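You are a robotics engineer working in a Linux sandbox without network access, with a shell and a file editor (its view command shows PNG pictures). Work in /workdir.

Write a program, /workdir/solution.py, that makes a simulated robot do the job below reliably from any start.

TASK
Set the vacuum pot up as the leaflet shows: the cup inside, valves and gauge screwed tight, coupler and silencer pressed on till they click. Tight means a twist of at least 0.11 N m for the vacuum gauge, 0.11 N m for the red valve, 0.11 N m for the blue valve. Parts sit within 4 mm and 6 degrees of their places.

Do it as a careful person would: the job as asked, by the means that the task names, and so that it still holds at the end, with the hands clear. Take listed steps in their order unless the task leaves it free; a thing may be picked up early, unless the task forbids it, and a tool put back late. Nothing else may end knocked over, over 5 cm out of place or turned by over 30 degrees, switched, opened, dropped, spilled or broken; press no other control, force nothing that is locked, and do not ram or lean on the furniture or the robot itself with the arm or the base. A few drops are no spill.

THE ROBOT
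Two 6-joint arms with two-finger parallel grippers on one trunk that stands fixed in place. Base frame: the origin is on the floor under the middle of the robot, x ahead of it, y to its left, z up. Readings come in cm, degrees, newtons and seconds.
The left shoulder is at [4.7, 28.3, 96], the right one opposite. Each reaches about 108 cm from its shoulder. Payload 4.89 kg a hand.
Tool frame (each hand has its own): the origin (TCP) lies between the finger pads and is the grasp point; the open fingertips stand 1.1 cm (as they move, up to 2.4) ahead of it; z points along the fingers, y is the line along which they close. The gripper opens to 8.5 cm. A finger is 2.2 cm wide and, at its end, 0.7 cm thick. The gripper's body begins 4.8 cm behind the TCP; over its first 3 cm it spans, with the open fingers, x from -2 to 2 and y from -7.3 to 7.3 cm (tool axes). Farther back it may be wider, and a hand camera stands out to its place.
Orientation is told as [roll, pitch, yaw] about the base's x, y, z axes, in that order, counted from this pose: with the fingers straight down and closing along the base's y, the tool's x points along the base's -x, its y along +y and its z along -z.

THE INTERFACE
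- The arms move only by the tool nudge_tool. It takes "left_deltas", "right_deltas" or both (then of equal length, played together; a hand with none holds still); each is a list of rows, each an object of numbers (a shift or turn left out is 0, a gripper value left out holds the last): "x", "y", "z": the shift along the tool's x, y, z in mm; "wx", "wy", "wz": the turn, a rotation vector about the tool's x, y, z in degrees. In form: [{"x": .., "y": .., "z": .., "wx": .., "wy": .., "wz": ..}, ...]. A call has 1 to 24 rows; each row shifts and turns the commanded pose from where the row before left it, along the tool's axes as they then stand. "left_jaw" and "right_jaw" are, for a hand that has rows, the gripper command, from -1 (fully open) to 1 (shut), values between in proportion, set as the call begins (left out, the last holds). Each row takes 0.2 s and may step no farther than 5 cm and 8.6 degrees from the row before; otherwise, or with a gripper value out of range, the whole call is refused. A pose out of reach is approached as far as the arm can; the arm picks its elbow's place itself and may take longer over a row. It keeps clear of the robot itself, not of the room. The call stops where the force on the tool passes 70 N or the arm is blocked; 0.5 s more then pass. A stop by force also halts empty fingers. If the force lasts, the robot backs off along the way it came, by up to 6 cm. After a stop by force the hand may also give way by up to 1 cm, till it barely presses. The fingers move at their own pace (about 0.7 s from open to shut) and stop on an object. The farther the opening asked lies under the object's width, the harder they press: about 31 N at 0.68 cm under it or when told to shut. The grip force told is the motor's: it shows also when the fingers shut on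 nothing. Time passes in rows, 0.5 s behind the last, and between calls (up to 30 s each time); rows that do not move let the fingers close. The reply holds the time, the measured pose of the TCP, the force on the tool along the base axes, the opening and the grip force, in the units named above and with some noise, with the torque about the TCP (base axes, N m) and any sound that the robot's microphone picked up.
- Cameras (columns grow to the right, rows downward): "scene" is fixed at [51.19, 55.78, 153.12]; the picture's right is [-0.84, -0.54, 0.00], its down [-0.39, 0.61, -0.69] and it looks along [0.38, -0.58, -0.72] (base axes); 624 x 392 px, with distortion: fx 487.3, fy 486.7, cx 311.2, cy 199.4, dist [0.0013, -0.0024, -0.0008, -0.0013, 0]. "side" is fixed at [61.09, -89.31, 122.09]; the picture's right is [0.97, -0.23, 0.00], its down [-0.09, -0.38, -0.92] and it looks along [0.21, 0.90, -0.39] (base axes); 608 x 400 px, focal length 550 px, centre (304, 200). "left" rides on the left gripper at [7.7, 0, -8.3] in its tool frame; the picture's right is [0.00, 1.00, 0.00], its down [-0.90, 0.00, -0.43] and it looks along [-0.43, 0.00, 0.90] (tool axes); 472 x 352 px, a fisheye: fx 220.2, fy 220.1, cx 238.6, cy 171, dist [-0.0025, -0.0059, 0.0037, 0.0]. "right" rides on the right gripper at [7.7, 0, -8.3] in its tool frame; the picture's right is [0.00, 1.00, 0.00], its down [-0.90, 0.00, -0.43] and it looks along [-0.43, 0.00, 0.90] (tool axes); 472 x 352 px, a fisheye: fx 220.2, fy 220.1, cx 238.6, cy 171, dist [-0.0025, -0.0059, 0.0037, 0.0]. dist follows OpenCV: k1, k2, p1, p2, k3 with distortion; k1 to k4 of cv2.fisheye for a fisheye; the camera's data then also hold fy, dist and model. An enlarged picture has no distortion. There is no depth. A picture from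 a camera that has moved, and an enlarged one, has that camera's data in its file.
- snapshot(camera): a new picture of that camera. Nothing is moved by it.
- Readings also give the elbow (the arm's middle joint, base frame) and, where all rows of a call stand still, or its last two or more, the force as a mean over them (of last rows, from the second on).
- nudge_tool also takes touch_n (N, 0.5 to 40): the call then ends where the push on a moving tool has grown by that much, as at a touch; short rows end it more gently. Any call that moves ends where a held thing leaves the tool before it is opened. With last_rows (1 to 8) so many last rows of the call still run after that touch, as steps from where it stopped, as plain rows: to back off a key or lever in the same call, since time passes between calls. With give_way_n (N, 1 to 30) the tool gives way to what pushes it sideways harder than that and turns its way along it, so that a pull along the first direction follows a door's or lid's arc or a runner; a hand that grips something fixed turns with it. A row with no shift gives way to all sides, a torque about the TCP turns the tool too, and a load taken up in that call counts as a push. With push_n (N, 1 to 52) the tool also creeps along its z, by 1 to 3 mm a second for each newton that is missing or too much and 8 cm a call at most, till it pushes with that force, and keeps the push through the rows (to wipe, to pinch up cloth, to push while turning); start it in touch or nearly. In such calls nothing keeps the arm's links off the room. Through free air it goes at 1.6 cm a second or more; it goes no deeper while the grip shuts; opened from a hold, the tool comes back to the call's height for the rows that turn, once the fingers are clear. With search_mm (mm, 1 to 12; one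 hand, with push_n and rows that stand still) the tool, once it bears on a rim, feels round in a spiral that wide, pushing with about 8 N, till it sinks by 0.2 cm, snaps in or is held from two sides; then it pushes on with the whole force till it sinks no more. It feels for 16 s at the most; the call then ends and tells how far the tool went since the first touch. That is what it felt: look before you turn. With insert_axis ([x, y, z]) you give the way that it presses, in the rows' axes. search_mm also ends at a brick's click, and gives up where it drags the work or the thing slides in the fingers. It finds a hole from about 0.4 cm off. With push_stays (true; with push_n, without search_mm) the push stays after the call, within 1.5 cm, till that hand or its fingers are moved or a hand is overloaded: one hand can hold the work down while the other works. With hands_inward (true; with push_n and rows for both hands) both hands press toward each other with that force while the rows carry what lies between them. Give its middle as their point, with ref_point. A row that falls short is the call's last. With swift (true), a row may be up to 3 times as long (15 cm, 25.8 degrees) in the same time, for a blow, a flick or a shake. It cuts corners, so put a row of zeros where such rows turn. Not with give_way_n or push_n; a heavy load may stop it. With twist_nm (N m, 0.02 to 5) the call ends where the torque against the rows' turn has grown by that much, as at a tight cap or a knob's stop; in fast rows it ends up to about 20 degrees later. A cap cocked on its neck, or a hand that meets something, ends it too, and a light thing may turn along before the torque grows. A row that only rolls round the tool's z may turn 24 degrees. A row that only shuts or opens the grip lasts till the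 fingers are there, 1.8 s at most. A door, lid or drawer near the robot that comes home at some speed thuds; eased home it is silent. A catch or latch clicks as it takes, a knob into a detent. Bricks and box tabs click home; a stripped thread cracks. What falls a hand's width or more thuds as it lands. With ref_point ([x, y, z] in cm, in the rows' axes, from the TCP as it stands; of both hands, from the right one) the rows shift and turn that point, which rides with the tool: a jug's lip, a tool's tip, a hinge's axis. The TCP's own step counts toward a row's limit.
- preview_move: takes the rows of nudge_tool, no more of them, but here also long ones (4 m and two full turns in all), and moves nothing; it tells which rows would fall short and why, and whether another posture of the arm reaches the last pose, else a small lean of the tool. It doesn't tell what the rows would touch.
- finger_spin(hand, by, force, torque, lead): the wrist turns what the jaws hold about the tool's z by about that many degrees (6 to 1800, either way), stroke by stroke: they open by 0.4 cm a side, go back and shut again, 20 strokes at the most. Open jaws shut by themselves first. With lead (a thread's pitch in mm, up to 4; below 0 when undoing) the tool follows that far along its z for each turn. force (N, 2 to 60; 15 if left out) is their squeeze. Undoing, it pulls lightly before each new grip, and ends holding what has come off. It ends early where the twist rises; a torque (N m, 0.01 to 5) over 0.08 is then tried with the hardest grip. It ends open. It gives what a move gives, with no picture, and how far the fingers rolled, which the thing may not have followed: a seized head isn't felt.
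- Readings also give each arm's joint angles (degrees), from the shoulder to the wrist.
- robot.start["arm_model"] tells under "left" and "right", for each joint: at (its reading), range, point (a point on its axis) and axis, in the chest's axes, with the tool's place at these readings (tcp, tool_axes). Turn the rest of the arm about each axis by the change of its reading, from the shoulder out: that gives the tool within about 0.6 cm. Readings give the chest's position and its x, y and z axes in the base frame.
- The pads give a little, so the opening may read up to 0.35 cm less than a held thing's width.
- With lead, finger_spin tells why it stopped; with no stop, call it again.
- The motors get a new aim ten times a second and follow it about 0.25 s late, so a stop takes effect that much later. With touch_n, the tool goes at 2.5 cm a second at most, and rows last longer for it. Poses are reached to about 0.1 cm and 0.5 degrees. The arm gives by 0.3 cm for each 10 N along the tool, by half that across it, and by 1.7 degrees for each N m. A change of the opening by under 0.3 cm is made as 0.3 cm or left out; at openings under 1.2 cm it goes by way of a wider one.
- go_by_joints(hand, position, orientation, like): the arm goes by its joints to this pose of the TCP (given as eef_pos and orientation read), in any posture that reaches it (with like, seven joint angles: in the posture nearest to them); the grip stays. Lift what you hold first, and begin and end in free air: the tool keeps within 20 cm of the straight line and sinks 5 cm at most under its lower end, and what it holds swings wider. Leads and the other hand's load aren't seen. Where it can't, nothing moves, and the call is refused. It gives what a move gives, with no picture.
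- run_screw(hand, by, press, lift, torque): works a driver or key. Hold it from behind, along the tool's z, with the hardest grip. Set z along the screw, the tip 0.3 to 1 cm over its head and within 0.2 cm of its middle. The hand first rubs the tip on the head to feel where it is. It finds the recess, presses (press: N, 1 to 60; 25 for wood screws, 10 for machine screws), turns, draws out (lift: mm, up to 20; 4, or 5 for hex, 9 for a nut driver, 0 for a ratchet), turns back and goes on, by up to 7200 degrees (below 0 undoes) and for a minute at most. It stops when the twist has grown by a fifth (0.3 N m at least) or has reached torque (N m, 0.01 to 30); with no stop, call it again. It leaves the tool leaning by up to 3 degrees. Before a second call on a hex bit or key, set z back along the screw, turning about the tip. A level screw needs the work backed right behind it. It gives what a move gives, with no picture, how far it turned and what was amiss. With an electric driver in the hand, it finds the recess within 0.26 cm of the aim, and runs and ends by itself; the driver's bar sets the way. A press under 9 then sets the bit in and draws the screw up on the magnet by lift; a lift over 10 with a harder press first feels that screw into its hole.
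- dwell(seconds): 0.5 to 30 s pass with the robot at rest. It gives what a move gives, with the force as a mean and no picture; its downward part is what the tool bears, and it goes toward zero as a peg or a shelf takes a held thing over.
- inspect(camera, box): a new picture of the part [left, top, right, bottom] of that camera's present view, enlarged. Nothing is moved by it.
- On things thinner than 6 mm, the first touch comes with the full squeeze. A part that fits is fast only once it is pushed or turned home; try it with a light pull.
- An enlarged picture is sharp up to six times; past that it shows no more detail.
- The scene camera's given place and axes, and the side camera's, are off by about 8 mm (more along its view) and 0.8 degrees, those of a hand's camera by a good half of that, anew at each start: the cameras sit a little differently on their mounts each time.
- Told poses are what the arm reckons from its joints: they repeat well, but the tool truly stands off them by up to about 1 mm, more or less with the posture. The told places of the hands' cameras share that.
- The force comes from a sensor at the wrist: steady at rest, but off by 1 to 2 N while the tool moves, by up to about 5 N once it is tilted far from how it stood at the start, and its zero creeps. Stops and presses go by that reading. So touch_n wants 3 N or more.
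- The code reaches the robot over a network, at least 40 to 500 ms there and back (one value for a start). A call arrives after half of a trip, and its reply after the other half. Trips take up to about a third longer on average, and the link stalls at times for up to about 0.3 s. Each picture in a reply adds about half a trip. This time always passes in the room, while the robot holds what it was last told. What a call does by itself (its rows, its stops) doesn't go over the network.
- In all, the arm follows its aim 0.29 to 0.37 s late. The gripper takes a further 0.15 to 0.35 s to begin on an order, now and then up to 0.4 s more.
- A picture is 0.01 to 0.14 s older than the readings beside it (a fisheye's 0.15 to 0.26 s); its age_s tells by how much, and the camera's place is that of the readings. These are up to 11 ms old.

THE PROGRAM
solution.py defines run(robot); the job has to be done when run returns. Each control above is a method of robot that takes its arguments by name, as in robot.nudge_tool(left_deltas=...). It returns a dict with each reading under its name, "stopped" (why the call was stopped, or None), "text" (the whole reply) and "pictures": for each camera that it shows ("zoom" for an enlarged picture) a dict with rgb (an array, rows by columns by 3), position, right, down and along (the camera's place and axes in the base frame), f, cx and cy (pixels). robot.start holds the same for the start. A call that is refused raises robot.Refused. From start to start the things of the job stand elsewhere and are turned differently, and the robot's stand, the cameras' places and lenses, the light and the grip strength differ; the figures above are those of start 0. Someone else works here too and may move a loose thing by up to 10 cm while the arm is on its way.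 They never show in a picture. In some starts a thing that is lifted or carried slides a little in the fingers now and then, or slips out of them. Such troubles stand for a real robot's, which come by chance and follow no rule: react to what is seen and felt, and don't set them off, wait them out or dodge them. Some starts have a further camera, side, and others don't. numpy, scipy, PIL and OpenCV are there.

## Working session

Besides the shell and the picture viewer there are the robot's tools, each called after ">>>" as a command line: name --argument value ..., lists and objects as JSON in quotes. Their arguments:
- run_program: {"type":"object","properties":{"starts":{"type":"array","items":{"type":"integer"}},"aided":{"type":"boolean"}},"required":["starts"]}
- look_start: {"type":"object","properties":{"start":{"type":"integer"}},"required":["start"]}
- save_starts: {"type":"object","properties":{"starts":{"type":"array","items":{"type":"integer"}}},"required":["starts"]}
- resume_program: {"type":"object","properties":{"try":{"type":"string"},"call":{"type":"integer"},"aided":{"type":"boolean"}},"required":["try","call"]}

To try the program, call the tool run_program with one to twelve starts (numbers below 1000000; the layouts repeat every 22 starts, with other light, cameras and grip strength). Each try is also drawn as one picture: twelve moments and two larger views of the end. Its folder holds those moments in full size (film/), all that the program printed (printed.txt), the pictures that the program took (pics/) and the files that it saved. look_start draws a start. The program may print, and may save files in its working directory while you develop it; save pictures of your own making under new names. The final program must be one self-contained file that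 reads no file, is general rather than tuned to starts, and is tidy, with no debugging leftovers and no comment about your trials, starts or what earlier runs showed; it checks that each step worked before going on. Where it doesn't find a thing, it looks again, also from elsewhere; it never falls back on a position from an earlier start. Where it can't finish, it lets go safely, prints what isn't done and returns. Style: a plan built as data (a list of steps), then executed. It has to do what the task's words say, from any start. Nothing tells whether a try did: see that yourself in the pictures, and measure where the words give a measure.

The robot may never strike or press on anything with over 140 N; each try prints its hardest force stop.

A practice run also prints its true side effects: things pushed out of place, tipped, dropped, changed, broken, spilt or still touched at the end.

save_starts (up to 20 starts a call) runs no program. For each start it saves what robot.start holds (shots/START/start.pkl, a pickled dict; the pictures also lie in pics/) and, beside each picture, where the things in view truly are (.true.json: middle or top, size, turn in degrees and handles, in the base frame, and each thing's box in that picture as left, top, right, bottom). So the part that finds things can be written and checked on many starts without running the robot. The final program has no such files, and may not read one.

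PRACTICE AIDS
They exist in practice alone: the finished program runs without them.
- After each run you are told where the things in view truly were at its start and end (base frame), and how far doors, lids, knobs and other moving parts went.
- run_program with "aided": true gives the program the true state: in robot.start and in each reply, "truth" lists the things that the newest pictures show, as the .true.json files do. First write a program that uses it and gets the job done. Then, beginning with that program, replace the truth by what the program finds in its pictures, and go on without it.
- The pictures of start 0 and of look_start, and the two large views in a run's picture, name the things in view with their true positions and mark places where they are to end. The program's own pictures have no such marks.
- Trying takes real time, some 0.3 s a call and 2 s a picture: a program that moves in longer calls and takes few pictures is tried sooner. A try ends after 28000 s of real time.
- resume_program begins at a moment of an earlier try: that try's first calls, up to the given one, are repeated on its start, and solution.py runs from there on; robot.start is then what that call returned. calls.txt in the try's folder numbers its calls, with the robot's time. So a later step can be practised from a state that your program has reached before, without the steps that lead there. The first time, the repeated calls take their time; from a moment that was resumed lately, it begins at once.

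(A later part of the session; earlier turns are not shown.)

```bash
cd /workdir; cat src/g_plan.py
```

```text
# ---------------------------------------------------------------- planning holds and ways

@dataclass(frozen=True)
class Grip:
    """How a part is pinched. band: the stretch of its axis that the pads may bear on. levels: where on
    that axis the fingertips aim. leans: angles between fingers and axis. offsets: how far beside the
    axis the pinch is. bulge: corners that stick out of the round. squeeze: the opening asked."""
    width: float
    band: tuple
    levels: tuple
    leans: tuple = (0, 20, 35, 45, 55, 65, 75, 85)
    bites: tuple = (0.0, 0.15, 0.3, 0.45, 0.6, 0.8)
    offsets: tuple = (0.0,)
    bulge: tuple = ()
    squeeze: float = 0.0
    pace: float = 3.0


VALVE_GRIP = Grip(2.2, (0.3, 4.2), (1.4, 2.0, 2.6), bulge=((1.66, 0.45, 0), (1.66, -0.45, 0)))
GRIPS = {
    "cup": Grip(5.72, (3.5, 6.0), (4.3, 4.9, 5.3), (0, 10, 17, 24), (0.3,), squeeze=5.33, pace=2.0),
    "gasket": Grip(1.7, (0.1, 1.8), (0.4, 0.6, 0.8), (0, 12, 22, 32), (0.2,), offsets=(-7.83, 7.83)),
    "lid": Grip(2.4, (1.4, 3.4), (1.9, 2.2, 2.5), (0, 12, 24, 35), (0.3,)),
    "gauge": Grip(5.0, (3.6, 5.4), (3.6, 4.1, 4.6), bites=(0.3, 0.8)),
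    "red valve": VALVE_GRIP,
    "blue valve": VALVE_GRIP,
    "silencer": Grip(1.75, (0.0, 1.35), (0.2, 0.5, 0.8, 1.0, 1.2)),
    "coupler": Grip(2.02, (0.1, 2.3), (0.4, 0.8, 1.2, 1.5)),
}
BACK_OFF = 4.0
STUD_SLACK = 1.1


@dataclass
class Hold:
    """tool: the hand's pose in the part's frame. chord: how much of the part's axis the pads cover."""
    name: str
    tool: Pose
    width: float
    chord: float
    opening: float = 0.0


@dataclass
class Transfer:
    arm: Arm
    hold: Hold
    target: Pose
    cost: float


@lru_cache
def hand_points(opening):
    """Points on the hand in the tool frame, and how much room each of them needs."""
    groups = []
    for piece, (spacing, need) in zip(fingers(opening).pieces, np.repeat([(0.35, 0), (0.7, 0.05), (1.2, 0.2)], 2, 0)):
        points = [face[0] for face in piece.skin(lambda _: 0.25 / spacing ** 2)]
        groups.append((FINGER_FRAME(np.vstack(points + [edge[0] for edge in piece.edges(spacing=spacing)])), need))
    for piece in HAND_BODY.pieces:
        groups.append((np.vstack([face[0] for face in piece.skin(lambda _: 0.25)] + [piece.hull]), 0.5))
    return joined([(points, np.full(len(points), need)) for points, need in groups])


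def room(scene, arm, tool, opening, without=(), load=None):
    """How much room is to spare round the hand, and round what it holds (cm)."""
    points, needs = hand_points(round(opening, 1))
    points = np.vstack([tool(points), arm.bulk(tool)])
    if load:
        points = np.vstack([points, (tool @ load.tool.inverse())(SHAPES[load.name].hull)])
    needs = np.r_[needs, np.full(len(points) - len(needs), 0.3)]
    beside = np.minimum(gap(points, scene.solids(*without)), scene.table.clutter_gap(points))
    above = points[:, 2] - scene.table.height
    return min((beside - needs).min(), 4 * ((above - needs).min() - 0.12))


def holds(name, pose, leans):
    """The ways to pinch a part from above."""
    grip = GRIPS[name]
    around = pose.R.T @ axes(pose.axis, UP if abs(pose.axis[2]) < 0.9 else X)
    band = np.arange(*grip.band, 0.05)[:, None] * UP
    for lean, azimuth, flip in product(leans, range(0, 360, 15), (1, -1)):
        radial = around @ heading(azimuth)
        z, y = -UP * math.cos(math.radians(lean)) - radial * math.sin(math.radians(lean)), flip * np.cross(UP, radial)
        if between(pose.R @ z, -UP) > 56 or abs(pose.R[2] @ y) > 0.45 or (lean == 0 and flip < 0):
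            continue
        sides = [grip.width / 2, -grip.width / 2] + [y @ corner for corner in grip.bulge]
        width, R = max(sides) - min(sides), np.column_stack([np.cross(y, z), y, z])
        for level, bite, offset in product(grip.levels, grip.bites, grip.offsets):
            tool = Pose(level * UP + (offset + (max(sides) + min(sides)) / 2) * y - (tip_depth(width) - bite) * z, R)
            along = tool.local(band)
            covered_ = (np.abs(along[:, 0]) < PAD_HALF - 0.1) & (along[:, 2] < tip_depth(width) - 0.15)
            if covered_.sum() * 0.05 > 0.6:
                yield Hold(name, tool, width, covered_.sum() * 0.05)


def end_holds(name, pose):
    """The ways to pinch a lying part end to end, as is needed where it lies close along something."""
    shape, around = SHAPES[name], pose.R.T @ axes(pose.axis, UP)
    for tilt, flip, aside, bite in product(range(-45, 46, 15), (1, -1), (0, -0.5, 0.5), (0.25, 0.5)):
        z, y = -around @ heading(tilt), flip * UP
        R = np.column_stack([np.cross(y, z), y, z])
        yield Hold(name, Pose(shape.middle + R @ [aside, 0, bite - tip_depth(shape.height)], R), shape.height, bite)


def spare_holds(name, pose):
    """The ways to pinch a part that is only to be put down elsewhere on the table."""
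    if pose.axis[2] > 0.7:
        return list(holds(name, pose, (0, 15, 30, 45)))
    sideways = holds(name, pose, (60, 75, 90, 105, 115, 126, 135, 150))
    return [*sideways, *(end_holds(name, pose) if abs(pose.axis[2]) < 0.3 else ())]


def strain(arm, tool, rise):
    """The cost of taking a pose, rising and backing off from it; endless where the arm can't."""
    slack = min(arm.slack(tool), arm.slack(tool.shifted(rise * UP)), arm.reach(tool.shifted(-BACK_OFF * tool.axis)) + 1)
    if slack < 0.8:
        return math.inf
    return 0.15 * max(0, 4 - slack) + between(tool.axis, -UP) / 200 + abs(arm.roll(tool)) / 500


def approach_room(scene, arm, tool, opening, without=()):
    spare = GAP_CAP
    for back in (0, 1.2, 2.5, BACK_OFF):
        spare = min(spare, room(scene, arm, tool.shifted(-back * tool.axis), opening, without))
        if spare < 0:
            break
    return spare


def pick_cost(scene, arm, hold):
    """Chooses the hold's opening, and tells what the lack of room costs."""
    tool, costs = scene.poses[hold.name] @ hold.tool, []
    if room(scene, arm, tool, hold.width, [hold.name]) < 0:
        return math.inf
    for side in (0.6, 0.35):
        spare = approach_room(scene, arm, tool, hold.width + 2 * side)
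        costs.append((3 * max(0, 0.5 - spare) if spare > 0.05 else math.inf, hold.width + 2 * side))
        if spare >= 0.35:
            break
    cost, hold.opening = min(costs)
    return cost


def best_target(scene, arm, hold, targets):
    """Of (pose, cost) pairs for the held part: the one that is best to put it down at, and its whole cost."""
    options = [(cost + strain(arm, target @ hold.tool, SEATS[hold.name].hover), target) for target, cost in targets]
    best = (math.inf, None)
    for cost, target in sorted(options, key=lambda option: option[0])[:30]:
        if cost >= best[0]:
            break
        tool = target @ hold.tool
        spare = min(approach_room(scene, arm, tool, hold.opening, [hold.name]),
                    *(room(scene, arm, tool.shifted(up * UP), hold.width, [hold.name]) for up in (0, 2.5)))
        if spare > 0.05:
            best = min(best, (cost + 2 * max(0, 0.7 - spare), target), key=lambda option: option[0])
    return best


def plan_transfer(scene, arms, candidates, targets, whim):
    """The best arm, hold and target for taking a part to one of targets(arm); None if there is none.

    whim() is added to the cost of each of the candidate holds, so that another try can differ from one that failed."""
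    options = [(0.6 * max(0, 1.8 - hold.chord) + strain(arm, scene.poses[hold.name] @ hold.tool, 2.5) + whim(),
                arm, replace(hold)) for hold in candidates for arm in arms]
    places, found = {arm: targets(arm) for arm in arms}, []
    for cost, arm, hold in sorted(options, key=lambda option: option[0]):
        best = min([transfer.cost for transfer in found], default=math.inf)
        if cost >= best or len(found) >= 30:
            break
        cost += pick_cost(scene, arm, hold)
        if cost < best:
            placing, target = best_target(scene, arm, hold, places[arm])
            if target:
                found.append(Transfer(arm, hold, target, cost + placing))
    return min(found, key=lambda transfer: transfer.cost, default=None)


def seat_targets(scene, arm, name):
    """The part on its seat, turned every way. A lid is best with its blue stud toward the arm: no stud is then
    far away, and the level hand that brings the silencer has room."""
    seat, now = scene.seat(name), scene.poses[name]
    for spin in range(-180, 180, 15):
        target = Pose(seat, axes(UP, turn(UP * spin) @ now.R[:, 0] if now.axis[2] > 0.7 else heading(spin)))
        cost = abs(spin) / 300 if now.axis[2] > 0.7 else 0.0
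        if name == "lid":
            cost += between(target.R @ STUDS["blue valve"], -arm.outward(seat) - X) / 60
        if name != "cup" or abs(spin) <= 75:
            yield target, cost


def spare_targets(scene, name, shun, taker):
    """The part at rest on free spots of the table, away from the points shun, handy for the arm that takes it next."""
    shape, now, table = SHAPES[name], scene.poses[name], scene.table
    rest = min(LOOKS[name].rests, key=lambda rest: abs(rest[0] - min(between(now.axis, UP), 100)))
    spots = table.points[::4, ::4].reshape(-1, 3)
    taken = np.vstack([shun] + [pose(solid.spots) for solid, pose in scene.solids(name)]
                      + [pose(solid.hull) for solid, pose in scene.solids(name)])
    free = np.minimum(cKDTree(taken[:, :2]).query(spots[:, :2])[0], table.at(table.to_clutter, spots) - 4)
    free = np.minimum(free, table.at(table.to_edge, spots) - 1) - shape.radius
    reach = np.linalg.norm(flat(spots - taker.base), axis=1)
    costs = (0.3 * np.maximum(0, 5 - free) + 0.15 * np.maximum(0, reach - 84)
             + 0.02 * np.linalg.norm(flat(spots - now.p), axis=1))
    for k in [k for k in np.argsort(costs) if free[k] > 1][:18:2]:
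        for spin in range(-180, 180, 30):
            axis = attitude(rest, bearing(taker.base - spots[k]) + spin)[:, 2]
            R = turn(UP * (bearing(axis) - bearing(now.axis) if rest[0] else spin)) @ now.R
            R = turn(unit(np.cross(R[:, 2], axis)) * between(R[:, 2], axis)) @ R
            yield Pose(rested(shape, R, shape.middle, spots[k]), R), costs[k] + abs(spin) / 200


def within_reach(arm, pose):
    for _ in range(30):
        if arm.reach(pose) > 1.0:
            break
        pose = pose.shifted(-0.7 * arm.outward(pose.p))
    return pose


def ways(arm, start, goal):
    """The stops of ways between two poses: straight, then ever higher, then by way of an easy pose."""
    yield [goal]
    for easy, rise in chain(product([False], range(0, 25, 3)), product([True], (0, 6, 12))):
        first, last = (end.at_height(max(start.p[2], goal.p[2]) + rise) for end in (start, goal))
        yield [within_reach(arm, corner) for corner in (first, *[arm.leaning(last.p, 20)] * easy, last)] + [goal]


def best_way(scene, arm, start, goal, load, count=None):
    """The first way that keeps clear of everything, or else the best: its room to spare and its stops."""
    def spare(pose):
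        return room(scene, arm, pose, arm.opening, [load.name] if load else (), load)

    def excess(pose):
        return spare(pose) - min(1.5, wanted + 0.25 * min(span(pose.p, start.p), span(pose.p, goal.p)))

    wanted, best = min(1.5, 0.8 * spare(start), 0.8 * spare(goal)), (-math.inf, None)
    for stops in islice(ways(arm, start, goal), count):
        poses = arm.route(stops, start, step=1.5, swing=6)
        if min(map(arm.slack, poses)) >= min(0.3, arm.slack(start) - 0.2, arm.slack(goal) - 0.2):
            best = max(best, (min(map(excess, poses)), stops), key=lambda way: way[0])
        if best[0] >= 0:
            break
    return best


def porches(scene, arm, goal, load):
    """Poses low beside the pot, and away from the table's edge, from which a load may climb to a pose."""
    start, table = arm.aim, scene.table
    swings = [start.R, max((turn(UP * spin) @ start.R for spin in range(0, 360, 10)), key=lambda R: np.vdot(R, goal.R))]
    spots = np.vstack([start.p] + [flat(scene.poses["pot"].p) + UP * start.p[2] + r * circle(16) for r in (16, 19, 23)])
    costs = (np.linalg.norm(spots - start.p, axis=1) + 1.5 * np.linalg.norm(spots - goal.p, axis=1)
             + 2 * np.maximum(0, 18 - table.at(table.to_edge, spots)))
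    for k, R, rise in product(np.argsort(costs)[:12], swings[::-1], (0, 3)):
        porch = Pose(spots[k] + rise * UP, R)
        if arm.slack(porch.shifted(6 * UP)) > 1 and room(scene, arm, porch, arm.opening, [load.name], load) > 1.5:
            yield porch


def plan_way(scene, arm, goal, load=None):
    """The stops of the lowest clear way to a pose. A load stays low over the table till it is beside the pot."""
    for porch in islice(porches(scene, arm, goal, load), 8) if load and goal.p[2] > arm.aim.p[2] + 5 else ():
        spare, stops = best_way(scene, arm, arm.aim, porch, load, 4)
        if spare >= 0:
            stops = stops[:-1] or stops
            spare, climb = best_way(scene, arm, stops[-1], goal, load, 4)
            if spare >= 0:
                return stops + climb
    spare, stops = best_way(scene, arm, arm.aim, goal, load)
    if spare < -0.8:
        raise Trouble("there is no clear way for the arm")
    return stops


def plan_looks(scene, arm, name, variant=0):
    """Two tool poses from which the hand's camera sees a thing well, and from different sides; or none."""
    shape, pose = SHAPES[name], scene.poses[name]
    middle, options = pose(shape.middle), []
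    distance = 21 if shape.radius < 5 else 28
    spots = pose(shape.spots + 0.05 * shape.normals)[::6]
    for swing, dip in product(range(-100 + 12 * (variant % 2), 101, 25), (76, 63, 50, 37)):
        ahead = heading(bearing(middle - arm.base) + swing)
        along = ahead * math.cos(math.radians(dip)) - UP * math.sin(math.radians(dip))
        tool = Pose(middle - distance * along, axes(along, np.cross(UP, ahead))) @ CAMERA.inverse()
        if arm.slack(tool) > 1 and room(scene, arm, tool, FULL_OPENING) > 1.5:
            seen = in_sight(spots, middle - distance * along, scene.solids(name)).mean()
            options.append((seen - abs(swing) / 700 - abs(dip - 58 + 12 * (variant // 2)) / 200, along, tool))
    pairs = [(a[0] + b[0] - abs(between(a[1], b[1]) - 45) / 60, a[2], b[2]) for a, b in combinations(options, 2)]
    tools = max(pairs, key=lambda pair: pair[0], default=())[1:]
    return sorted(tools, key=lambda tool: np.linalg.norm(tool.p - arm.aim.p))


def stud_slack(scene, arm, shift=0):
    """The least reach left for upright work above the studs, with the pot shifted."""
    return min(arm.reach(arm.leaning(scene.poses["lid"](stud) + shift + 14 * UP, 0)) for stud in STUDS.values())


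@dataclass
class Slide:
    """track: the points that the pot's middle passes. blocked: the loose parts that lie in the way."""
    arm: Arm
    track: np.ndarray
    blocked: list
    cost: float
    hold: Hold = None

    @property
    def shift(self):
        return self.track[-1] - self.track[0]


def with_knob_hold(scene, slide, knob_holds):
    """The slide with its best hold. The pads go ahead of and behind the knob, so that the pot can't tip."""
    options = []
    for hold in knob_holds:
        tool = scene.poses["lid"] @ hold.tool
        askew = min(between(tool.R[:, 1], sign * slide.shift) for sign in (1, -1))
        if askew < 40:
            cost = max(strain(slide.arm, tool.shifted(part * slide.shift), 2.5) for part in (0, 1))
            options.append((cost + max(0, 1.9 - hold.chord) + max(0, askew - 15) / 25, replace(hold)))
    options = [(cost + pick_cost(scene, slide.arm, hold), hold)
               for cost, hold in sorted(options, key=lambda option: option[0])[:8] if cost < math.inf]
    cost, hold = min(options, key=lambda option: option[0], default=(math.inf, None))
    return replace(slide, cost=slide.cost + cost, hold=hold)


def plan_slide(scene, arms):
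    """The best way to slide the pot to where an arm can work straight down on all studs."""
    table, start = scene.table, scene.poses["pot"].p
    outlines = {name: cKDTree(scene.poses[name](np.vstack([SHAPES[name].hull, SHAPES[name].spots]))[:, :2])
                for name in scene.loose + ["board"] if name in scene.poses}
    slides = []
    for shift, arm in product(([x, y, 0] for x in range(-24, 3, 1) for y in range(-36, 37, 2)), arms):
        end, slack = start + shift, stud_slack(scene, arm, shift)
        if slack < STUD_SLACK + 0.6 or table.at(table.to_edge, end) < 9:
            continue
        track = np.linspace(start, end, 25)
        gaps = {name: outline.query(track[:, :2])[0] - 7.4 for name, outline in outlines.items()}
        gaps["clutter"] = table.at(table.to_clutter, track) - 9
        blocked = [name for name, along in gaps.items() if along.min() < min(0.9, along[0] - 0.05)]
        if set(blocked) <= set(scene.loose):
            crowding = sum(max(0, 5 - gaps[name][-1]) + max(0, 16 - span(end, scene.poses[name](7 * UP)))
                           for name in scene.loose if name not in blocked)
            cost = 0.04 * np.linalg.norm(shift) + 0.3 * max(0, 3 - slack) + 0.12 * crowding + 2.5 * len(blocked)
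            slides.append(Slide(arm, track, blocked, cost))
    knob_holds = list(holds("lid", scene.poses["lid"], (0, 12, 24, 35, 45)))
    options = (with_knob_hold(scene, slide, knob_holds) for slide in sorted(slides, key=lambda slide: slide.cost)[:150])
    options = list(islice((slide for slide in options if slide.cost < math.inf), 20))
    if not options:
        raise Trouble("there is no free place for the pot within reach")
    return min(options, key=lambda slide: slide.cost)
```

```bash
cd /workdir; cat src/h_work.py
```

```text
# ---------------------------------------------------------------- the robot at work

USUAL_TABLE_HEIGHT = 75.0
SURVEY_HEIGHT = 104.0
SURVEY_ROWS = {"left": (7, 22, 37), "right": (-7, -21, -35)}
SURVEY_SHIFTS = ((77, 0), (82, 7), (69, -7))


class Blocked(Trouble):
    """No hold was found for a part."""


class Worker:
    """Looks, moves and hands parts about, and keeps the scene up to date."""

    def __init__(self, robot):
        self.link = Link(robot)
        self.arms = [Arm(self.link, side) for side in SIDES]
        self.scene = Scene(Table(USUAL_TABLE_HEIGHT, [], []))
        self.views, self.surveys, self.looks = {}, 0, 0
        self.held = self.source = None
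        self.chance, self.setbacks = np.random.default_rng(0), 0

    def whim(self):
        return 0.6 * self.setbacks * self.chance.random()

    def nearest(self, point):
        return min(self.arms, key=lambda arm: span(arm.base, point))

    # ---- moving

    def load(self, arm):
        return self.held.hold if self.held and self.held.arm is arm else None

    def check_load(self, arm):
        hold = self.load(arm)
        if hold and arm.opening < hold.width - 0.9:
            self.scene.poses[hold.name] = self.scene.dropped(hold.name, arm.pose @ hold.tool.inverse())
            self.held = None
            raise Trouble(f"the {hold.name} slipped out of the fingers")

    def move(self, arm, *stops, **options):
        """A move that is to end where it was sent."""
        for _ in range(3):
            reply = arm.go(*stops, rest=2, **options)
            self.check_load(arm)
            stops, miss = stops[-1:], np.linalg.norm(arm.pose.p - stops[-1].p)
            if reply["stopped"] or not 0.3 < miss < 3:
                break
        if miss > 0.6:
            raise Trouble(f"the {arm.side} arm fell short: {reply['stopped'] or 'out of reach'}")

    def travel(self, arm, goal, opening=None):
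        for other in self.arms:
            if other is not arm and span(other.pose.p, other.parking.p) > 3:
                self.move(other, *plan_way(self.scene, other, other.parking, self.load(other)))
        if opening is not None and opening < arm.opening - 0.2:
            arm.grip(opening)
        hold = self.load(arm)
        self.move(arm, *plan_way(self.scene, arm, goal, hold), step=GRIPS[hold.name].pace if hold else 4.5)
        if opening is not None and opening > arm.opening + 0.2:
            arm.grip(opening)

    def feel(self, arm, goal, force, pace=0.2):
        """Moves slowly to a pose; tells whether something was touched on the way."""
        reply = arm.go(goal, step=pace, touch_n=force)
        self.check_load(arm)
        return bool(reply["stopped"])

    def back_off(self, arm):
        self.move(arm, within_reach(arm, arm.aim.shifted(-BACK_OFF * arm.aim.axis)), step=1.5)

    def park(self):
        for arm in self.arms:
            self.move(arm, *plan_way(self.scene, arm, arm.parking, self.load(arm)))

    # ---- looking

    def get_ready(self, arm):
        """Learns how the hand's camera sits and how it renders colours."""
        best = (0.0, arm.mount)
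        for x, y in ((66, 0.5), (74, 0.2), (58, 0.7)):
            self.travel(arm, Pose([x, y * arm.base[1], SURVEY_HEIGHT], FINGERS_DOWN), FULL_OPENING)
            arm.cast = arm.cast + colour_cast(enlarge(arm, [82, y * arm.base[1], self.scene.table.height], 16))
            best = max(best, (calibrate(arm), arm.mount), key=lambda pair: pair[0])
            if best[0] > 0.7:
                break
        arm.mount = best[1]

    def overview(self):
        """Pictures of the whole table from above; each time from somewhat different places."""
        x, sideways = SURVEY_SHIFTS[self.surveys % len(SURVEY_SHIFTS)]
        self.surveys += 1
        views = []
        for arm in sorted(self.arms, key=lambda arm: -span(arm.pose.p, arm.parking.p)):
            for y in SURVEY_ROWS[arm.side]:
                spot = within_reach(arm, Pose([x, y + sideways, SURVEY_HEIGHT], FINGERS_DOWN))
                self.travel(arm, spot, FULL_OPENING)
                views += [enlarge(arm, [ahead, spot.p[1], self.scene.table.height], 16) for ahead in (69, 90)]
        return views

    def survey(self):
        self.scene.update(self.overview())

    def touch_table(self, views):
        """The height of the table top, felt with the fingertips at a bare spot."""
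        table = Table(USUAL_TABLE_HEIGHT, views, [])
        reach = np.min([np.linalg.norm(flat(table.points - arm.base), axis=2) for arm in self.arms], 0)
        merit = np.minimum(table.bare, 8) - 0.02 * reach - 9 * (reach > 82)
        spot = table.points.reshape(-1, 3)[merit.argmax()]
        arm = self.nearest(spot)
        self.travel(arm, Pose(spot + 16 * UP, FINGERS_DOWN), 0.0)
        if not self.feel(arm, arm.aim.shifted(-26 * UP), 3, pace=0.4):
            raise Trouble("the table was not found")
        self.move(arm, arm.aim.shifted(0.6 * UP))
        self.feel(arm, arm.aim.shifted(-1.2 * UP), 3, pace=0.08)
        height = arm.pose.p[2] - tip_depth(arm.opening)
        self.move(arm, arm.aim.shifted(16 * UP))
        return height

    def glance(self, arm, name, pose=None):
        shape = SHAPES[name]
        return enlarge(arm, (pose or self.scene.poses[name])(shape.middle), min(shape.radius + 1.6, 11))

    def examine(self, arm, name, *along):
        """The pose of a thing from close pictures, if they show it. The poses of those along with it are bettered."""
        scene, names = self.scene, (*along, name)
        for arm in sorted(self.arms, key=lambda other: other is not arm):
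            tools = plan_looks(scene, arm, name, self.looks % 4)
            if tools:
                break
        else:
            raise Trouble(f"there is no place to look at the {name} from")
        shots = []
        for tool in tools:
            self.travel(arm, tool, FULL_OPENING)
            shots.append([self.glance(arm, each) for each in names])
        for each, views in zip(names, map(list, zip(*shots))):
            if each == name and each in scene.loose and SHAPES[each].radius < 5:
                seen = scene.search(each, views, within=2.5)
            else:
                seen = scene.refit(each, scene.poses[each], views, thorough=each == name)
            if seen.worth >= LOOKS[each].sure and self.all_agree(each, seen, views):
                self.views[each] = views
                if each == name:
                    return seen.pose
                scene.put(each, seen.pose)
        self.looks += 1
        return None

    def all_agree(self, name, seen, views):
        """Whether no single view speaks against a sighting."""
        fits = [Fit(SHAPES[name], seen.pose, [view], self.scene.solids(name), STEADY) for view in views]
        return not any(fit.denied(0.55 * seen.worth) for fit in fits)

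    def find(self, *names):
        for _ in range(3):
            if all(name in self.scene.poses for name in names):
                return
            self.survey()
        missing = [name for name in names if name not in self.scene.poses]
        if missing:
            raise Trouble(f"the {missing[0]} is not to be seen")

    def locate(self, arm, name):
        """Finds a thing's exact pose, and that of small parts which lie close to it."""
        scene = self.scene
        near = [other for other in scene.loose if name in scene.loose and other != name and SHAPES[other].radius < 5
                and span(scene.poses[other].p, scene.poses[name].p) < 8 and SHAPES[name].radius < 5]
        pose = self.examine(arm, name, *near)
        if not pose:
            raise Trouble(f"the {name} is not where it was")
        scene.put(name, pose)

    def confirm(self, arm, name):
        """A last look at a thing from where the hand now is, which also betters its pose."""
        scene, hold = self.scene, self.load(arm)
        others = scene.solids(name, hold and hold.name)
        held = [(SHAPES[hold.name], arm.pose @ hold.tool.inverse())] if hold else []
        shape, pose, view = SHAPES[name], scene.poses[name], self.glance(arm, name)
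        if Fit(shape, pose, [view], others, STEADY, held=held).denied(0.75 * LOOKS[name].sure):
            raise Trouble(f"the {name} has moved")
        scene.put(name, Fit(shape, pose, self.views[name] + [view], others, STEADY, held=held).sighting(FINE).pose)

    def look_in_hand(self, arm):
        """Tells whether the held part has slid in the fingers, and if so corrects the hold."""
        hold = self.load(arm)
        shape, guess = SHAPES[hold.name], arm.pose @ hold.tool.inverse()
        view, others = self.glance(arm, hold.name, guess), self.scene.solids(hold.name)
        fits = (Fit(shape, guess, [view], others, IN_HAND * [wide, 1, wide, 1, wide ** 2, 1], arm.pose.R, hues=0)
                for wide in (1, 2))
        seen = next((seen for seen in map(Fit.sighting, fits) if seen.outline > 0.55), None)
        if not seen:
            raise Trouble(f"the {hold.name} does not sit in the fingers as it should")
        middle = guess(shape.middle)
        shift = seen.pose(shape.middle) - middle
        slid = (np.linalg.norm(np.cross(shift, unit(middle - view.camera.p))) > 0.2 or np.linalg.norm(shift) > 0.5
                or between(seen.pose.axis, guess.axis) > 5)
        if slid:
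            hold.tool = seen.pose.inverse() @ arm.pose
        return slid

    # ---- handling

    def pick(self, transfer):
        scene, arm, hold = self.scene, transfer.arm, transfer.hold
        before = scene.poses[hold.name]
        tool = before @ hold.tool
        self.travel(arm, tool.shifted(-BACK_OFF * tool.axis), hold.opening)
        self.confirm(arm, hold.name)
        now = scene.poses[hold.name]
        tip = turn(unit(np.cross(before.axis, now.axis)) * between(before.axis, now.axis))
        tool = Pose(now.p, tip @ before.R) @ hold.tool
        self.move(arm, tool.shifted(-2.5 * tool.axis))
        if self.feel(arm, tool, 5, pace=0.35):
            self.move(arm, arm.aim.shifted(-0.1 * tool.axis))
        if np.linalg.norm(arm.pose.p - tool.p) > 0.45:
            raise Trouble(f"the fingers met something on their way to the {hold.name}")
        arm.grip(GRIPS[hold.name].squeeze)
        arm.play([arm.aim] * 2)
        if not hold.width - 0.55 < arm.opening < hold.width + 0.35 or arm.read("gripper_force") < 1:
            arm.grip(hold.opening)
            raise Trouble(f"the fingers did not get hold of the {hold.name}")
        sunk = (arm.pose.p - tool.p) @ tool.axis
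        hold.tool = Pose(hold.tool.p + sunk * hold.tool.axis, hold.tool.R)
        self.held, self.source = transfer, arm.pose @ hold.tool.inverse()
        self.move(arm, arm.aim.shifted(2.5 * UP), step=1.0)

    def release(self, arm):
        hold = self.load(arm)
        self.scene.poses[hold.name], self.held = arm.pose @ hold.tool.inverse(), None
        arm.grip(hold.opening)
        self.back_off(arm)

    def set_down(self, arm, pose):
        """Lowers the held part till it bears, and lets go."""
        hold = self.load(arm)
        self.travel(arm, (pose @ hold.tool).shifted(2 * UP))
        self.look_in_hand(arm)
        tool = pose @ hold.tool
        self.move(arm, tool.shifted(1.2 * UP))
        self.feel(arm, tool.shifted(-3 * UP), 4)
        self.release(arm)

    def set_aside(self, name, shun, taker):
        """Moves a loose part to a free spot, away from the points shun, where it is easy to take for that arm."""
        def plan(arms):
            targets = list(spare_targets(scene, name, shun, taker))
            transfer = plan_transfer(scene, arms, spare_holds(name, scene.poses[name]), lambda _: targets, self.whim)
            if not transfer:
                raise Blocked(f"the {name} can't be taken where it lies")
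            return transfer

        scene = self.scene
        arm = plan(self.arms).arm
        self.locate(arm, name)
        transfer = plan([arm])
        self.pick(transfer)
        self.set_down(arm, transfer.target)

    def make_room(self, name):
        """Sets a part aside that can't be taken straight to its seat, or else its nearest neighbour."""
        poses, taker = self.scene.poses, self.nearest(self.scene.seat(name))
        for other in sorted(self.scene.loose, key=lambda other: span(poses[other].p, poses[name].p)):
            if span(poses[other].p, poses[name].p) < 9 + SHAPES[other].radius:
                try:
                    return self.set_aside(other, poses[name](SHAPES[name].hull), taker)
                except Blocked:
                    continue
        raise Trouble(f"the {name} can't be taken where it lies")

    def insert(self, arm, target):
        """Lowers the held part onto its seat; tells whether it went down all the way."""
        scene, hold = self.scene, self.load(arm)
        seat = SEATS[hold.name]

        def tool(rise=0.0):
            return Pose(scene.seat(hold.name) + rise * UP, target.R) @ hold.tool

        def height():
            return arm.pose.p[2] - tool().p[2]

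        self.travel(arm, tool(seat.hover))
        self.confirm(arm, seat.on)
        if self.look_in_hand(arm):
            spins = [(Pose(scene.seat(hold.name), turn(UP * spin) @ target.R), abs(spin) / 100)
                     for spin in range(-180, 180, 15)]
            target = best_target(scene, arm, hold, spins)[1]
            if not target:
                raise Trouble(f"the {hold.name} has slid too far in the fingers")
            self.travel(arm, tool(seat.hover))
        self.move(arm, tool(seat.lead + 0.6), step=0.5, touch_n=6)
        touched, short = self.feel(arm, tool(-0.9), seat.touch), 0.5 * min(seat.lead, 0.8)
        if touched and height() > short:
            touched = self.feel(arm, tool(-0.9), 5, pace=0.1)
        if touched and height() > short:
            arm.play([arm.aim] * 3, push_n=8, search_mm=5, insert_axis=[float(n) for n in -arm.aim.R[2]])
            self.check_load(arm)
        if touched and -0.55 < height() < short:
            return True
        self.move(arm, arm.pose.at_height(tool(seat.hover).p[2]), step=1.0)
        return False

    def recover(self):
        """After a trouble: puts back what is held, frees the hands and looks at the table anew."""
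        self.let_go()
        self.survey()

    def let_go(self):
        for arm in self.arms:
            arm.aim = arm.pose
            try:
                if self.load(arm):
                    self.set_down(arm, self.source)
                elif room(self.scene, arm, arm.pose, arm.opening) < 1.0:
                    if arm.read("gripper_force") > 5 and arm.opening > 0.3:
                        arm.grip(arm.opening + 1.2)
                    self.back_off(arm)
            except Trouble as trouble:
                print(f"While letting go: {trouble}.")
                if self.load(arm):
                    self.feel(arm, arm.aim.at_height(self.scene.table.height), 4, pace=0.4)
                    self.release(arm)
```

```bash
cd /workdir; cat src/i_steps.py dev/hooks.py
```

```text
# ---------------------------------------------------------------- the steps of the job

TIGHT_NM = 0.2
TURNING_GRIPS = {  # the width gripped, the opening that clears all round, the fingertips' level
    "gauge": (5.0, 6.2, 3.5), "red valve": (2.1, 4.3, 2.6), "blue valve": (2.1, 4.3, 2.6)}
PRESS_FORCES = (16, 26, 34, 44)


def look_round(worker, _):
    """Sets up the cameras, feels the table's height and finds the things."""
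    for arm in worker.arms:
        worker.get_ready(arm)
    views = worker.overview()
    worker.scene.table.height = worker.touch_table(views)
    worker.scene.update(views)


def check_seated(worker, arm, name):
    """Looks whether a part sits on its seat, and books it as mounted or loose."""
    scene, base = worker.scene, SEATS[name].on
    if name not in scene.mounted:
        scene.mounted.append(name)
    for _ in range(2):
        pose = worker.examine(arm, name, *([] if base == "pot" else [base]))
        if pose and scene.seated(name, pose):
            scene.poses[name] = pose.at_height(scene.level(name))
            return True
    scene.mounted.remove(name)
    scene.home.discard(name)
    scene.poses[name] = pose or scene.poses[name]
    return False


def prepare(worker, name):
    """Plans how to take a part to its seat, from close looks at both; makes room where that is needed."""
    def plan(arms):
        candidates = holds(name, scene.poses[name], GRIPS[name].leans)
        return plan_transfer(scene, arms, candidates, lambda arm: list(seat_targets(scene, arm, name)), worker.whim)

    scene = worker.scene
    for _ in range(3):
        transfer = plan(worker.arms)
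        arm = transfer.arm if transfer else worker.nearest(scene.poses[name].p)
        worker.locate(arm, SEATS[name].on)
        worker.locate(arm, name)
        transfer = plan([arm]) or plan([other for other in worker.arms if other is not arm])
        if transfer:
            return transfer
        worker.make_room(name)
    raise Trouble(f"no hold was found for the {name}")


def seat(worker, name):
    """Takes a part to its seat."""
    scene = worker.scene
    if name in scene.mounted:
        return
    worker.find(name, SEATS[name].on, "board")
    place = scene.seat(name)
    if span(scene.poses[name].p, place) < 0.8 and check_seated(worker, worker.nearest(place), name):
        return
    transfer = prepare(worker, name)
    worker.pick(transfer)
    worker.link.take_click()
    if not any(worker.insert(transfer.arm, transfer.target) for _ in range(3)):
        raise Trouble(f"the {name} does not go onto its seat")
    worker.release(transfer.arm)
    if not check_seated(worker, transfer.arm, name):
        raise Trouble(f"the {name} does not sit right")


def draw_near(worker, _):
    """Slides the closed pot by its knob to where an arm can work straight down on the studs."""
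    scene = worker.scene
    if max(stud_slack(scene, arm) for arm in worker.arms) > STUD_SLACK:
        return
    slide = plan_slide(scene, worker.arms)
    for name in slide.blocked:
        worker.set_aside(name, np.vstack([point + 8 * circle(12) for point in slide.track]), slide.arm)
    worker.locate(slide.arm, "lid")
    slide = plan_slide(scene, [slide.arm])
    if slide.blocked:
        raise Trouble("the pot's way is not clear")
    arm, tool = slide.arm, scene.poses["lid"] @ slide.hold.tool
    worker.travel(arm, tool.shifted(-BACK_OFF * tool.axis), slide.hold.opening)
    worker.confirm(arm, "lid")
    if worker.feel(arm, tool, 5, pace=0.35) or abs(arm.grip(0) - slide.hold.width) > 0.4:
        arm.grip(slide.hold.opening)
        raise Trouble("the fingers did not get hold of the lid's knob")
    stuck = worker.feel(arm, tool.shifted(slide.shift + 0.2 * unit(slide.shift)), 20, pace=0.5)
    slack = max(0.2, 2.2 * (arm.pose.p[2] - tool.p[2])) if stuck else 0.2
    arm.go(arm.aim.shifted(-slack * unit(slide.shift)).at_height(tool.p[2]), step=0.3, rest=2)
    scene.put("lid", scene.poses["lid"].shifted(flat(arm.pose.p - tool.p)))
    arm.grip(slide.hold.opening)
    worker.back_off(arm)
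    worker.locate(arm, "lid")
    if not scene.seated("lid", scene.poses["lid"]) and not check_seated(worker, arm, "lid"):
        raise Trouble("the lid has left its seat")
    if stud_slack(scene, arm) < STUD_SLACK:
        raise Trouble("the pot did not come near enough")


def stroke(arm, end, opening):
    """Turns a gripped fitting to a pose, or in small steps once it resists. Lets go, and gives the twist reached."""
    idle = arm.twist
    if arm.go(end, twist_nm=0.05)["stopped"]:
        for _ in range(16):
            arm.play([arm.aim @ Pose(np.zeros(3), turn(3 * UP))] * 3)
            if arm.twist - idle > TIGHT_NM + 0.03 or arm.roll(arm.aim) > ROLL_LIMIT:
                break
    loaded = arm.twist
    arm.grip(opening)
    return loaded - arm.twist


def tighten(worker, name):
    """Screws a fitting down by half turns, with the pads always clear of a valve's lever, until the twist is there."""
    def start():
        roll = arm.roll(Pose(point, axes(-UP, lever))) % 180 - 180 if SHAPES[name].keyed else -90
        return arm.with_roll(point, -UP, np.clip(roll, 3 - ROLL_LIMIT, ROLL_LIMIT - 183))

    scene = worker.scene
    if name in scene.home:
        return
    pose, (width, opening, level) = scene.poses[name], TURNING_GRIPS[name]
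    point = flat(pose(SHAPES[name].middle)) + UP * (pose.p[2] + level + tip_depth(width))
    arm, lever = worker.nearest(point), pose.R[:, 0]
    worker.travel(arm, within_reach(arm, start().shifted(BACK_OFF * UP)), opening)
    if worker.feel(arm, start(), 5, pace=0.35):
        raise Trouble(f"the fingers met something on their way round the {name}")
    for _ in range(10):
        worker.move(arm, start())
        if abs(arm.grip(0) - width) > 0.7:
            break
        before = arm.pose
        twist = stroke(arm, arm.with_roll(before.p - 0.08 * UP, -UP, arm.roll(before) + 180), opening)
        lever = arm.pose.R @ before.R.T @ lever
        if twist > TIGHT_NM - 0.03:
            scene.home.add(name)
            break
    arm.grip(opening)
    worker.back_off(arm)
    if not check_seated(worker, arm, name) or name not in scene.home:
        raise Trouble(f"the {name} did not get tight")


def press(worker, name):
    """Presses a part down on its nipple with the shut fingers until it clicks."""
    scene = worker.scene
    if name in scene.home:
        return
    point = scene.poses[name].p + UP * (SHAPES[name].height + tip_depth(0))
    options = [(strain(arm, tool, 1.0) + tilt + 2 * max(0, 1 - room(scene, arm, tool, 0, [name])), arm, tool)
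               for arm, tilt, spin in product(worker.arms, (0, 2, 4), range(-90, 91, 15))
               for tool in [arm.leaning(point, tilt) @ Pose(np.zeros(3), turn(UP * spin))]]
    cost, arm, tool = min(options, key=lambda option: option[0])
    if cost == math.inf:
        raise Trouble(f"the {name} is out of reach")
    worker.travel(arm, within_reach(arm, tool.shifted(2 * UP)), 0.0)
    worker.move(arm, tool.shifted(0.8 * UP))
    if not worker.feel(arm, tool.shifted(-0.9 * UP), 3, pace=0.1):
        raise Trouble(f"the {name} was not felt under the fingers")
    for force in PRESS_FORCES:
        arm.play([arm.aim] * 3, push_n=force)
        if worker.link.take_click():
            scene.home.add(name)
            break
    worker.move(arm, within_reach(arm, arm.aim.shifted(2.5 * UP)), step=1.0)
    if not check_seated(worker, arm, name) or name not in scene.home:
        raise Trouble(f"the {name} did not click on")


@dataclass(frozen=True)
class Step:
    """Steps of the same panel of the leaflet may be taken in any order."""
    panel: float
    part: str
    actions: tuple
    goal: str


PLAN = [
    Step(1, "pot", (look_round,), "the table looked over"),
    Step(2, "cup", (seat,), "the cup in the pot"),
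    Step(3, "gasket", (seat,), "the gasket on the rim"),
    Step(4, "lid", (seat,), "the lid in the gasket"),
    Step(4.5, "pot", (draw_near,), "the pot within reach"),
    Step(5, "blue valve", (seat, tighten), "the blue valve tight on the blue stud"),
    Step(5, "red valve", (seat, tighten), "the red valve tight on the red stud"),
    Step(5, "gauge", (seat, tighten), "the gauge tight on the black stud"),
    Step(6, "silencer", (seat, press), "the silencer clicked onto the blue valve"),
    Step(6, "coupler", (seat, press), "the coupler clicked onto the red valve"),
]
ATTEMPTS = 6


def open_steps(worker, finished):
    return [step for step in PLAN if step not in finished or step.part not in worker.scene.mounted]


def next_step(worker, steps, failures):
    """Of the first open panel: the step that failed least, and of those the one with the farthest seat."""
    def rank(step):
        away = min(span(arm.base, worker.scene.seat(step.part)) for arm in worker.arms)
        return failures[step], step.part == "gauge", -away

    panel = [step for step in steps if step.panel == steps[0].panel]
    return min(panel, key=rank) if len(panel) > 1 else panel[0]


def run(robot):
    worker, finished, failures = Worker(robot), set(), Counter()
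    troubled = False
    while (steps := open_steps(worker, finished)) and max(failures.values(), default=0) < ATTEMPTS:
        step = next_step(worker, steps, failures)
        finished.discard(step)
        worker.setbacks = failures[step]
        try:
            if troubled:
                worker.recover()
            for action in step.actions:
                action(worker, step.part)
            finished.add(step)
            troubled = False
            print(f"Done: {step.goal}.")
        except (Trouble, robot.Refused) as trouble:
            failures[step] += 1
            troubled = True
            print(f"Trouble with {step.goal}: {trouble}.")
    try:
        worker.let_go()
        worker.park()
    except (Trouble, robot.Refused) as trouble:
        print(f"The arms could not be parked: {trouble}.")
    for step in open_steps(worker, finished):
        print(f"NOT DONE: {step.goal}.")


# ---- development hooks
import pickle, time, traceback
np.set_printoptions(suppress=True, linewidth=200, precision=2)
TRUTH = {}
NAMES = {'pot': 'vacuum pot', 'gasket': 'gasket', 'lid': 'pot lid', 'cup': 'silicone cup', 'gauge': 'vacuum gauge', 'red valve': 'red valve', 'blue valve': 'blue valve', 'silencer': 'silencer', 'coupler': 'hose coupler', 'board': 'fittings board'}
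_LOG = open('log.txt', 'w')
_T0 = time.process_time()
_N = [0]
LIMIT = [1900]
def log(*a): print(*a, file=_LOG, flush=True)
_call = Link.call
def _logged(self, control, **kw):
    try:
        rep = _call(self, control, **kw)
    except Exception as e:
        log('  REFUSED', control, repr(e)[:300]); raise
    _N[0] += 1
    if self.readings['clock'] > LIMIT[0]: log('TIME LIMIT'); raise SystemExit('time limit')
    for th in rep.get('truth') or []: TRUTH[th['name']] = dict(th, n=_N[0])
    if control != 'inspect':
        h = kw.get('hand') or ('left' if 'left_deltas' in kw else 'right')
        l = self.readings
        extra = ' / '.join(x for x in rep['text'].split('\n') if not x.startswith(('left_', 'right_', 'chest', 'clock', 'left joints', 'right joints', 'stops so far')))
        opt = {k: (len(v) if 'deltas' in k else (round(v, 2) if isinstance(v, float) else v)) for k, v in kw.items() if k not in ('hand', 'insert_axis')}
        log(f'  [{_N[0]}] {l["clock"]} {h[0].upper()} {control[:6]}', ' '.join(f'{k.replace("_deltas","").replace("left_","").replace("right_","")}={v}' for k, v in opt.items()), l[h + '_eef_pos'], l[h + '_orientation'], 'F', l[h + '_wrist_force'], 'M', l[h + '_moment'], 'w', l[h + '_width'], l[h + '_gripper_force'], '|', extra[:500])
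    return rep
Link.call = _logged
_enlarge = enlarge
def enlarge(arm, point, radius):
    v = _enlarge(arm, point, radius)
    v.name = f'v{_N[0]:03d}'
    ok, jpg = cv2.imencode('.png', v.rgb.astype(np.uint8))
    pic = dict(png=jpg, position=v.told.p, along=v.told.axis, right=v.told.R[:, 0], f=v.f, cx=v.centre[0], cy=v.centre[1])
    pickle.dump(dict(pic=pic, tool=(v.tool.p, v.tool.R), opening=v.opening, mount=arm.mount, cast=arm.cast, side=arm.side, truth=dict(TRUTH), point=np.array(point), radius=radius), open(v.name + '.pkl', 'wb'))
    return v
def boxmid(name, pose):
    h = SHAPES[name].hull; return pose((h.min(0) + h.max(0)) / 2)
def told(name, pose):
    if pose is None: return f'{name} NONE'
    s = f'{name} {boxmid(name, pose)} t{between(pose.axis, UP):.0f}'
    t = TRUTH.get(NAMES[name])
    if t: s += f' ERR {boxmid(name, pose) - np.array(t["centre"])} dt{between(pose.axis, UP) - t["tilt"]:.0f}' + (' (old)' if t['n'] < _N[0] - 3 else '')
    return s
def _wrap(owner, name, after):
    f = getattr(owner, name) if not isinstance(owner, dict) else owner[name]
    def g(*a, **k):
        t = time.process_time(); r = f(*a, **k); after(r, time.process_time() - t, *a, **k); return r
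    if isinstance(owner, dict): owner[name] = g
    else: setattr(owner, name, g)
def _dump(scene, tag, **more):
    pickle.dump(dict(poses={k: (p.p, p.R) for k, p in scene.poses.items()}, mounted=list(scene.mounted), home=set(scene.home), table=dict(vars(scene.table)) if tag == 'update' else None, truth=dict(TRUTH), **more), open(f's{_N[0]:03d}_{tag}.pkl', 'wb'))
_IN = [0]
def _examined(self, name, pose, r, views):
    log(f'EXAMINE {told(name, r.pose)} {r.colour:.2f}+{r.outline:.2f} moved {np.linalg.norm(boxmid(name, r.pose) - boxmid(name, pose)) if r.pose else 0:.2f}', *[v.name for v in views])
    _dump(self, 'examine' + name[:3], name=name, guess=(pose.p, pose.R), found=((r.pose or pose).p, (r.pose or pose).R), views=[v.name for v in views])
_search = Scene.search
def _search2(self, name, views, **k):
    t = time.process_time(); _IN[0] = 1
    try: r = _search(self, name, views, **k)
    finally: _IN[0] = 0
    if k: _examined(self, name, self.poses[name], r, views)
    else: log(f'SEARCH {told(name, r.pose)} {r.colour:.2f}+{r.outline:.2f} {time.process_time() - t:.0f}s')
    return r
Scene.search = _search2
_wrap(Scene, 'update', lambda r, t, s, views: _dump(s, 'update', views=[v.name for v in views]))
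_wrap(Worker, 'all_agree', lambda r, t, w, name, seen, views: r or log('DISAGREE', name))
_refit = Scene.refit
def _refit2(self, name, pose, views, **k):
    r = _refit(self, name, pose, views, **k)
    if not _IN[0]: _examined(self, name, pose, r, views)
    return r
Scene.refit = _refit2
_wrap(Worker, 'confirm', lambda r, t, w, arm, name: log('CONFIRM', told(name, w.scene.poses[name]), f'v{_N[0]:03d}'))
_in_hand = Worker.look_in_hand
def _in_hand2(w, arm):
    h = w.load(arm); before = arm.pose @ h.tool.inverse(); _dump(w.scene, 'inhand', name=h.name, guess=(before.p, before.R), views=[f'v{_N[0] + 1:03d}']); r = _in_hand(w, arm); after = arm.pose @ h.tool.inverse()
    log(f'INHAND {r} before', told(h.name, before), '| after', told(h.name, after), f'v{_N[0]:03d}')
    return r
Worker.look_in_hand = _in_hand2
def _planned(T, t, scene, arms, *a, **k):
    import sys; name = sys._getframe(2).f_locals['name']
    _dump(scene, 'plan', name=name)
    if not T: return log('PLAN', name, 'NONE', f'{t:.0f}s')
    a = scene.poses[name] @ T.hold.tool; b = T.target @ T.hold.tool
    log('PLAN', name, T.arm.side, 'cost %.2f chord %.1f w %.1f open %.1f tilt %d/%d roll %d/%d slack %.1f/%.1f room %.2f/%.2f' % (T.cost, T.hold.chord, T.hold.width, T.hold.opening, between(a.axis, -UP), between(b.axis, -UP), T.arm.roll(a), T.arm.roll(b), T.arm.slack(a), T.arm.slack(b), approach_room(scene, T.arm, a, T.hold.opening), approach_room(scene, T.arm, b, T.hold.opening, [name])), T.hold.tool.p, 'to', T.target.p, f'{t:.0f}s')
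_wrap(globals(), 'plan_transfer', _planned)
_wrap(globals(), 'plan_slide', lambda r, t, *a: log('SLIDE', r.arm.side, r.track[0], r.shift, r.blocked, f'cost {r.cost:.1f} chord {r.hold.chord:.1f} {t:.0f}s'))
_wrap(globals(), 'calibrate', lambda r, t, arm: log('CALIB', arm.side, f'{r:.2f}', arm.mount, arm.cast, f'{t:.0f}s'))
_wrap(Worker, 'touch_table', lambda r, t, *a: log(f'TABLE {r:.2f}'))
def _trouble(self, *a):
    Exception.__init__(self, *a); log('TROUBLE', *a, '@', '<'.join(f.name for f in traceback.extract_stack()[-2:-8:-1] if f.name != 'g'))
Trouble.__init__ = _trouble
_print = print
def print(*a, **k):
    if 'file' not in k:
        log('PRINT', *a, f'(call {_N[0]}, cpu {time.process_time() - _T0:.0f})')
        if str(a[0]).startswith('Done'): return
        a = (f'[{_N[0]}]', *a)
    _print(*a, **k)
_run = run
def run(robot):
    try: _run(robot)
    except SystemExit: print('TIME LIMIT')
    except Exception:
        log(traceback.format_exc()); raise
    print('END', f'cpu {time.process_time() - _T0:.0f}')
```

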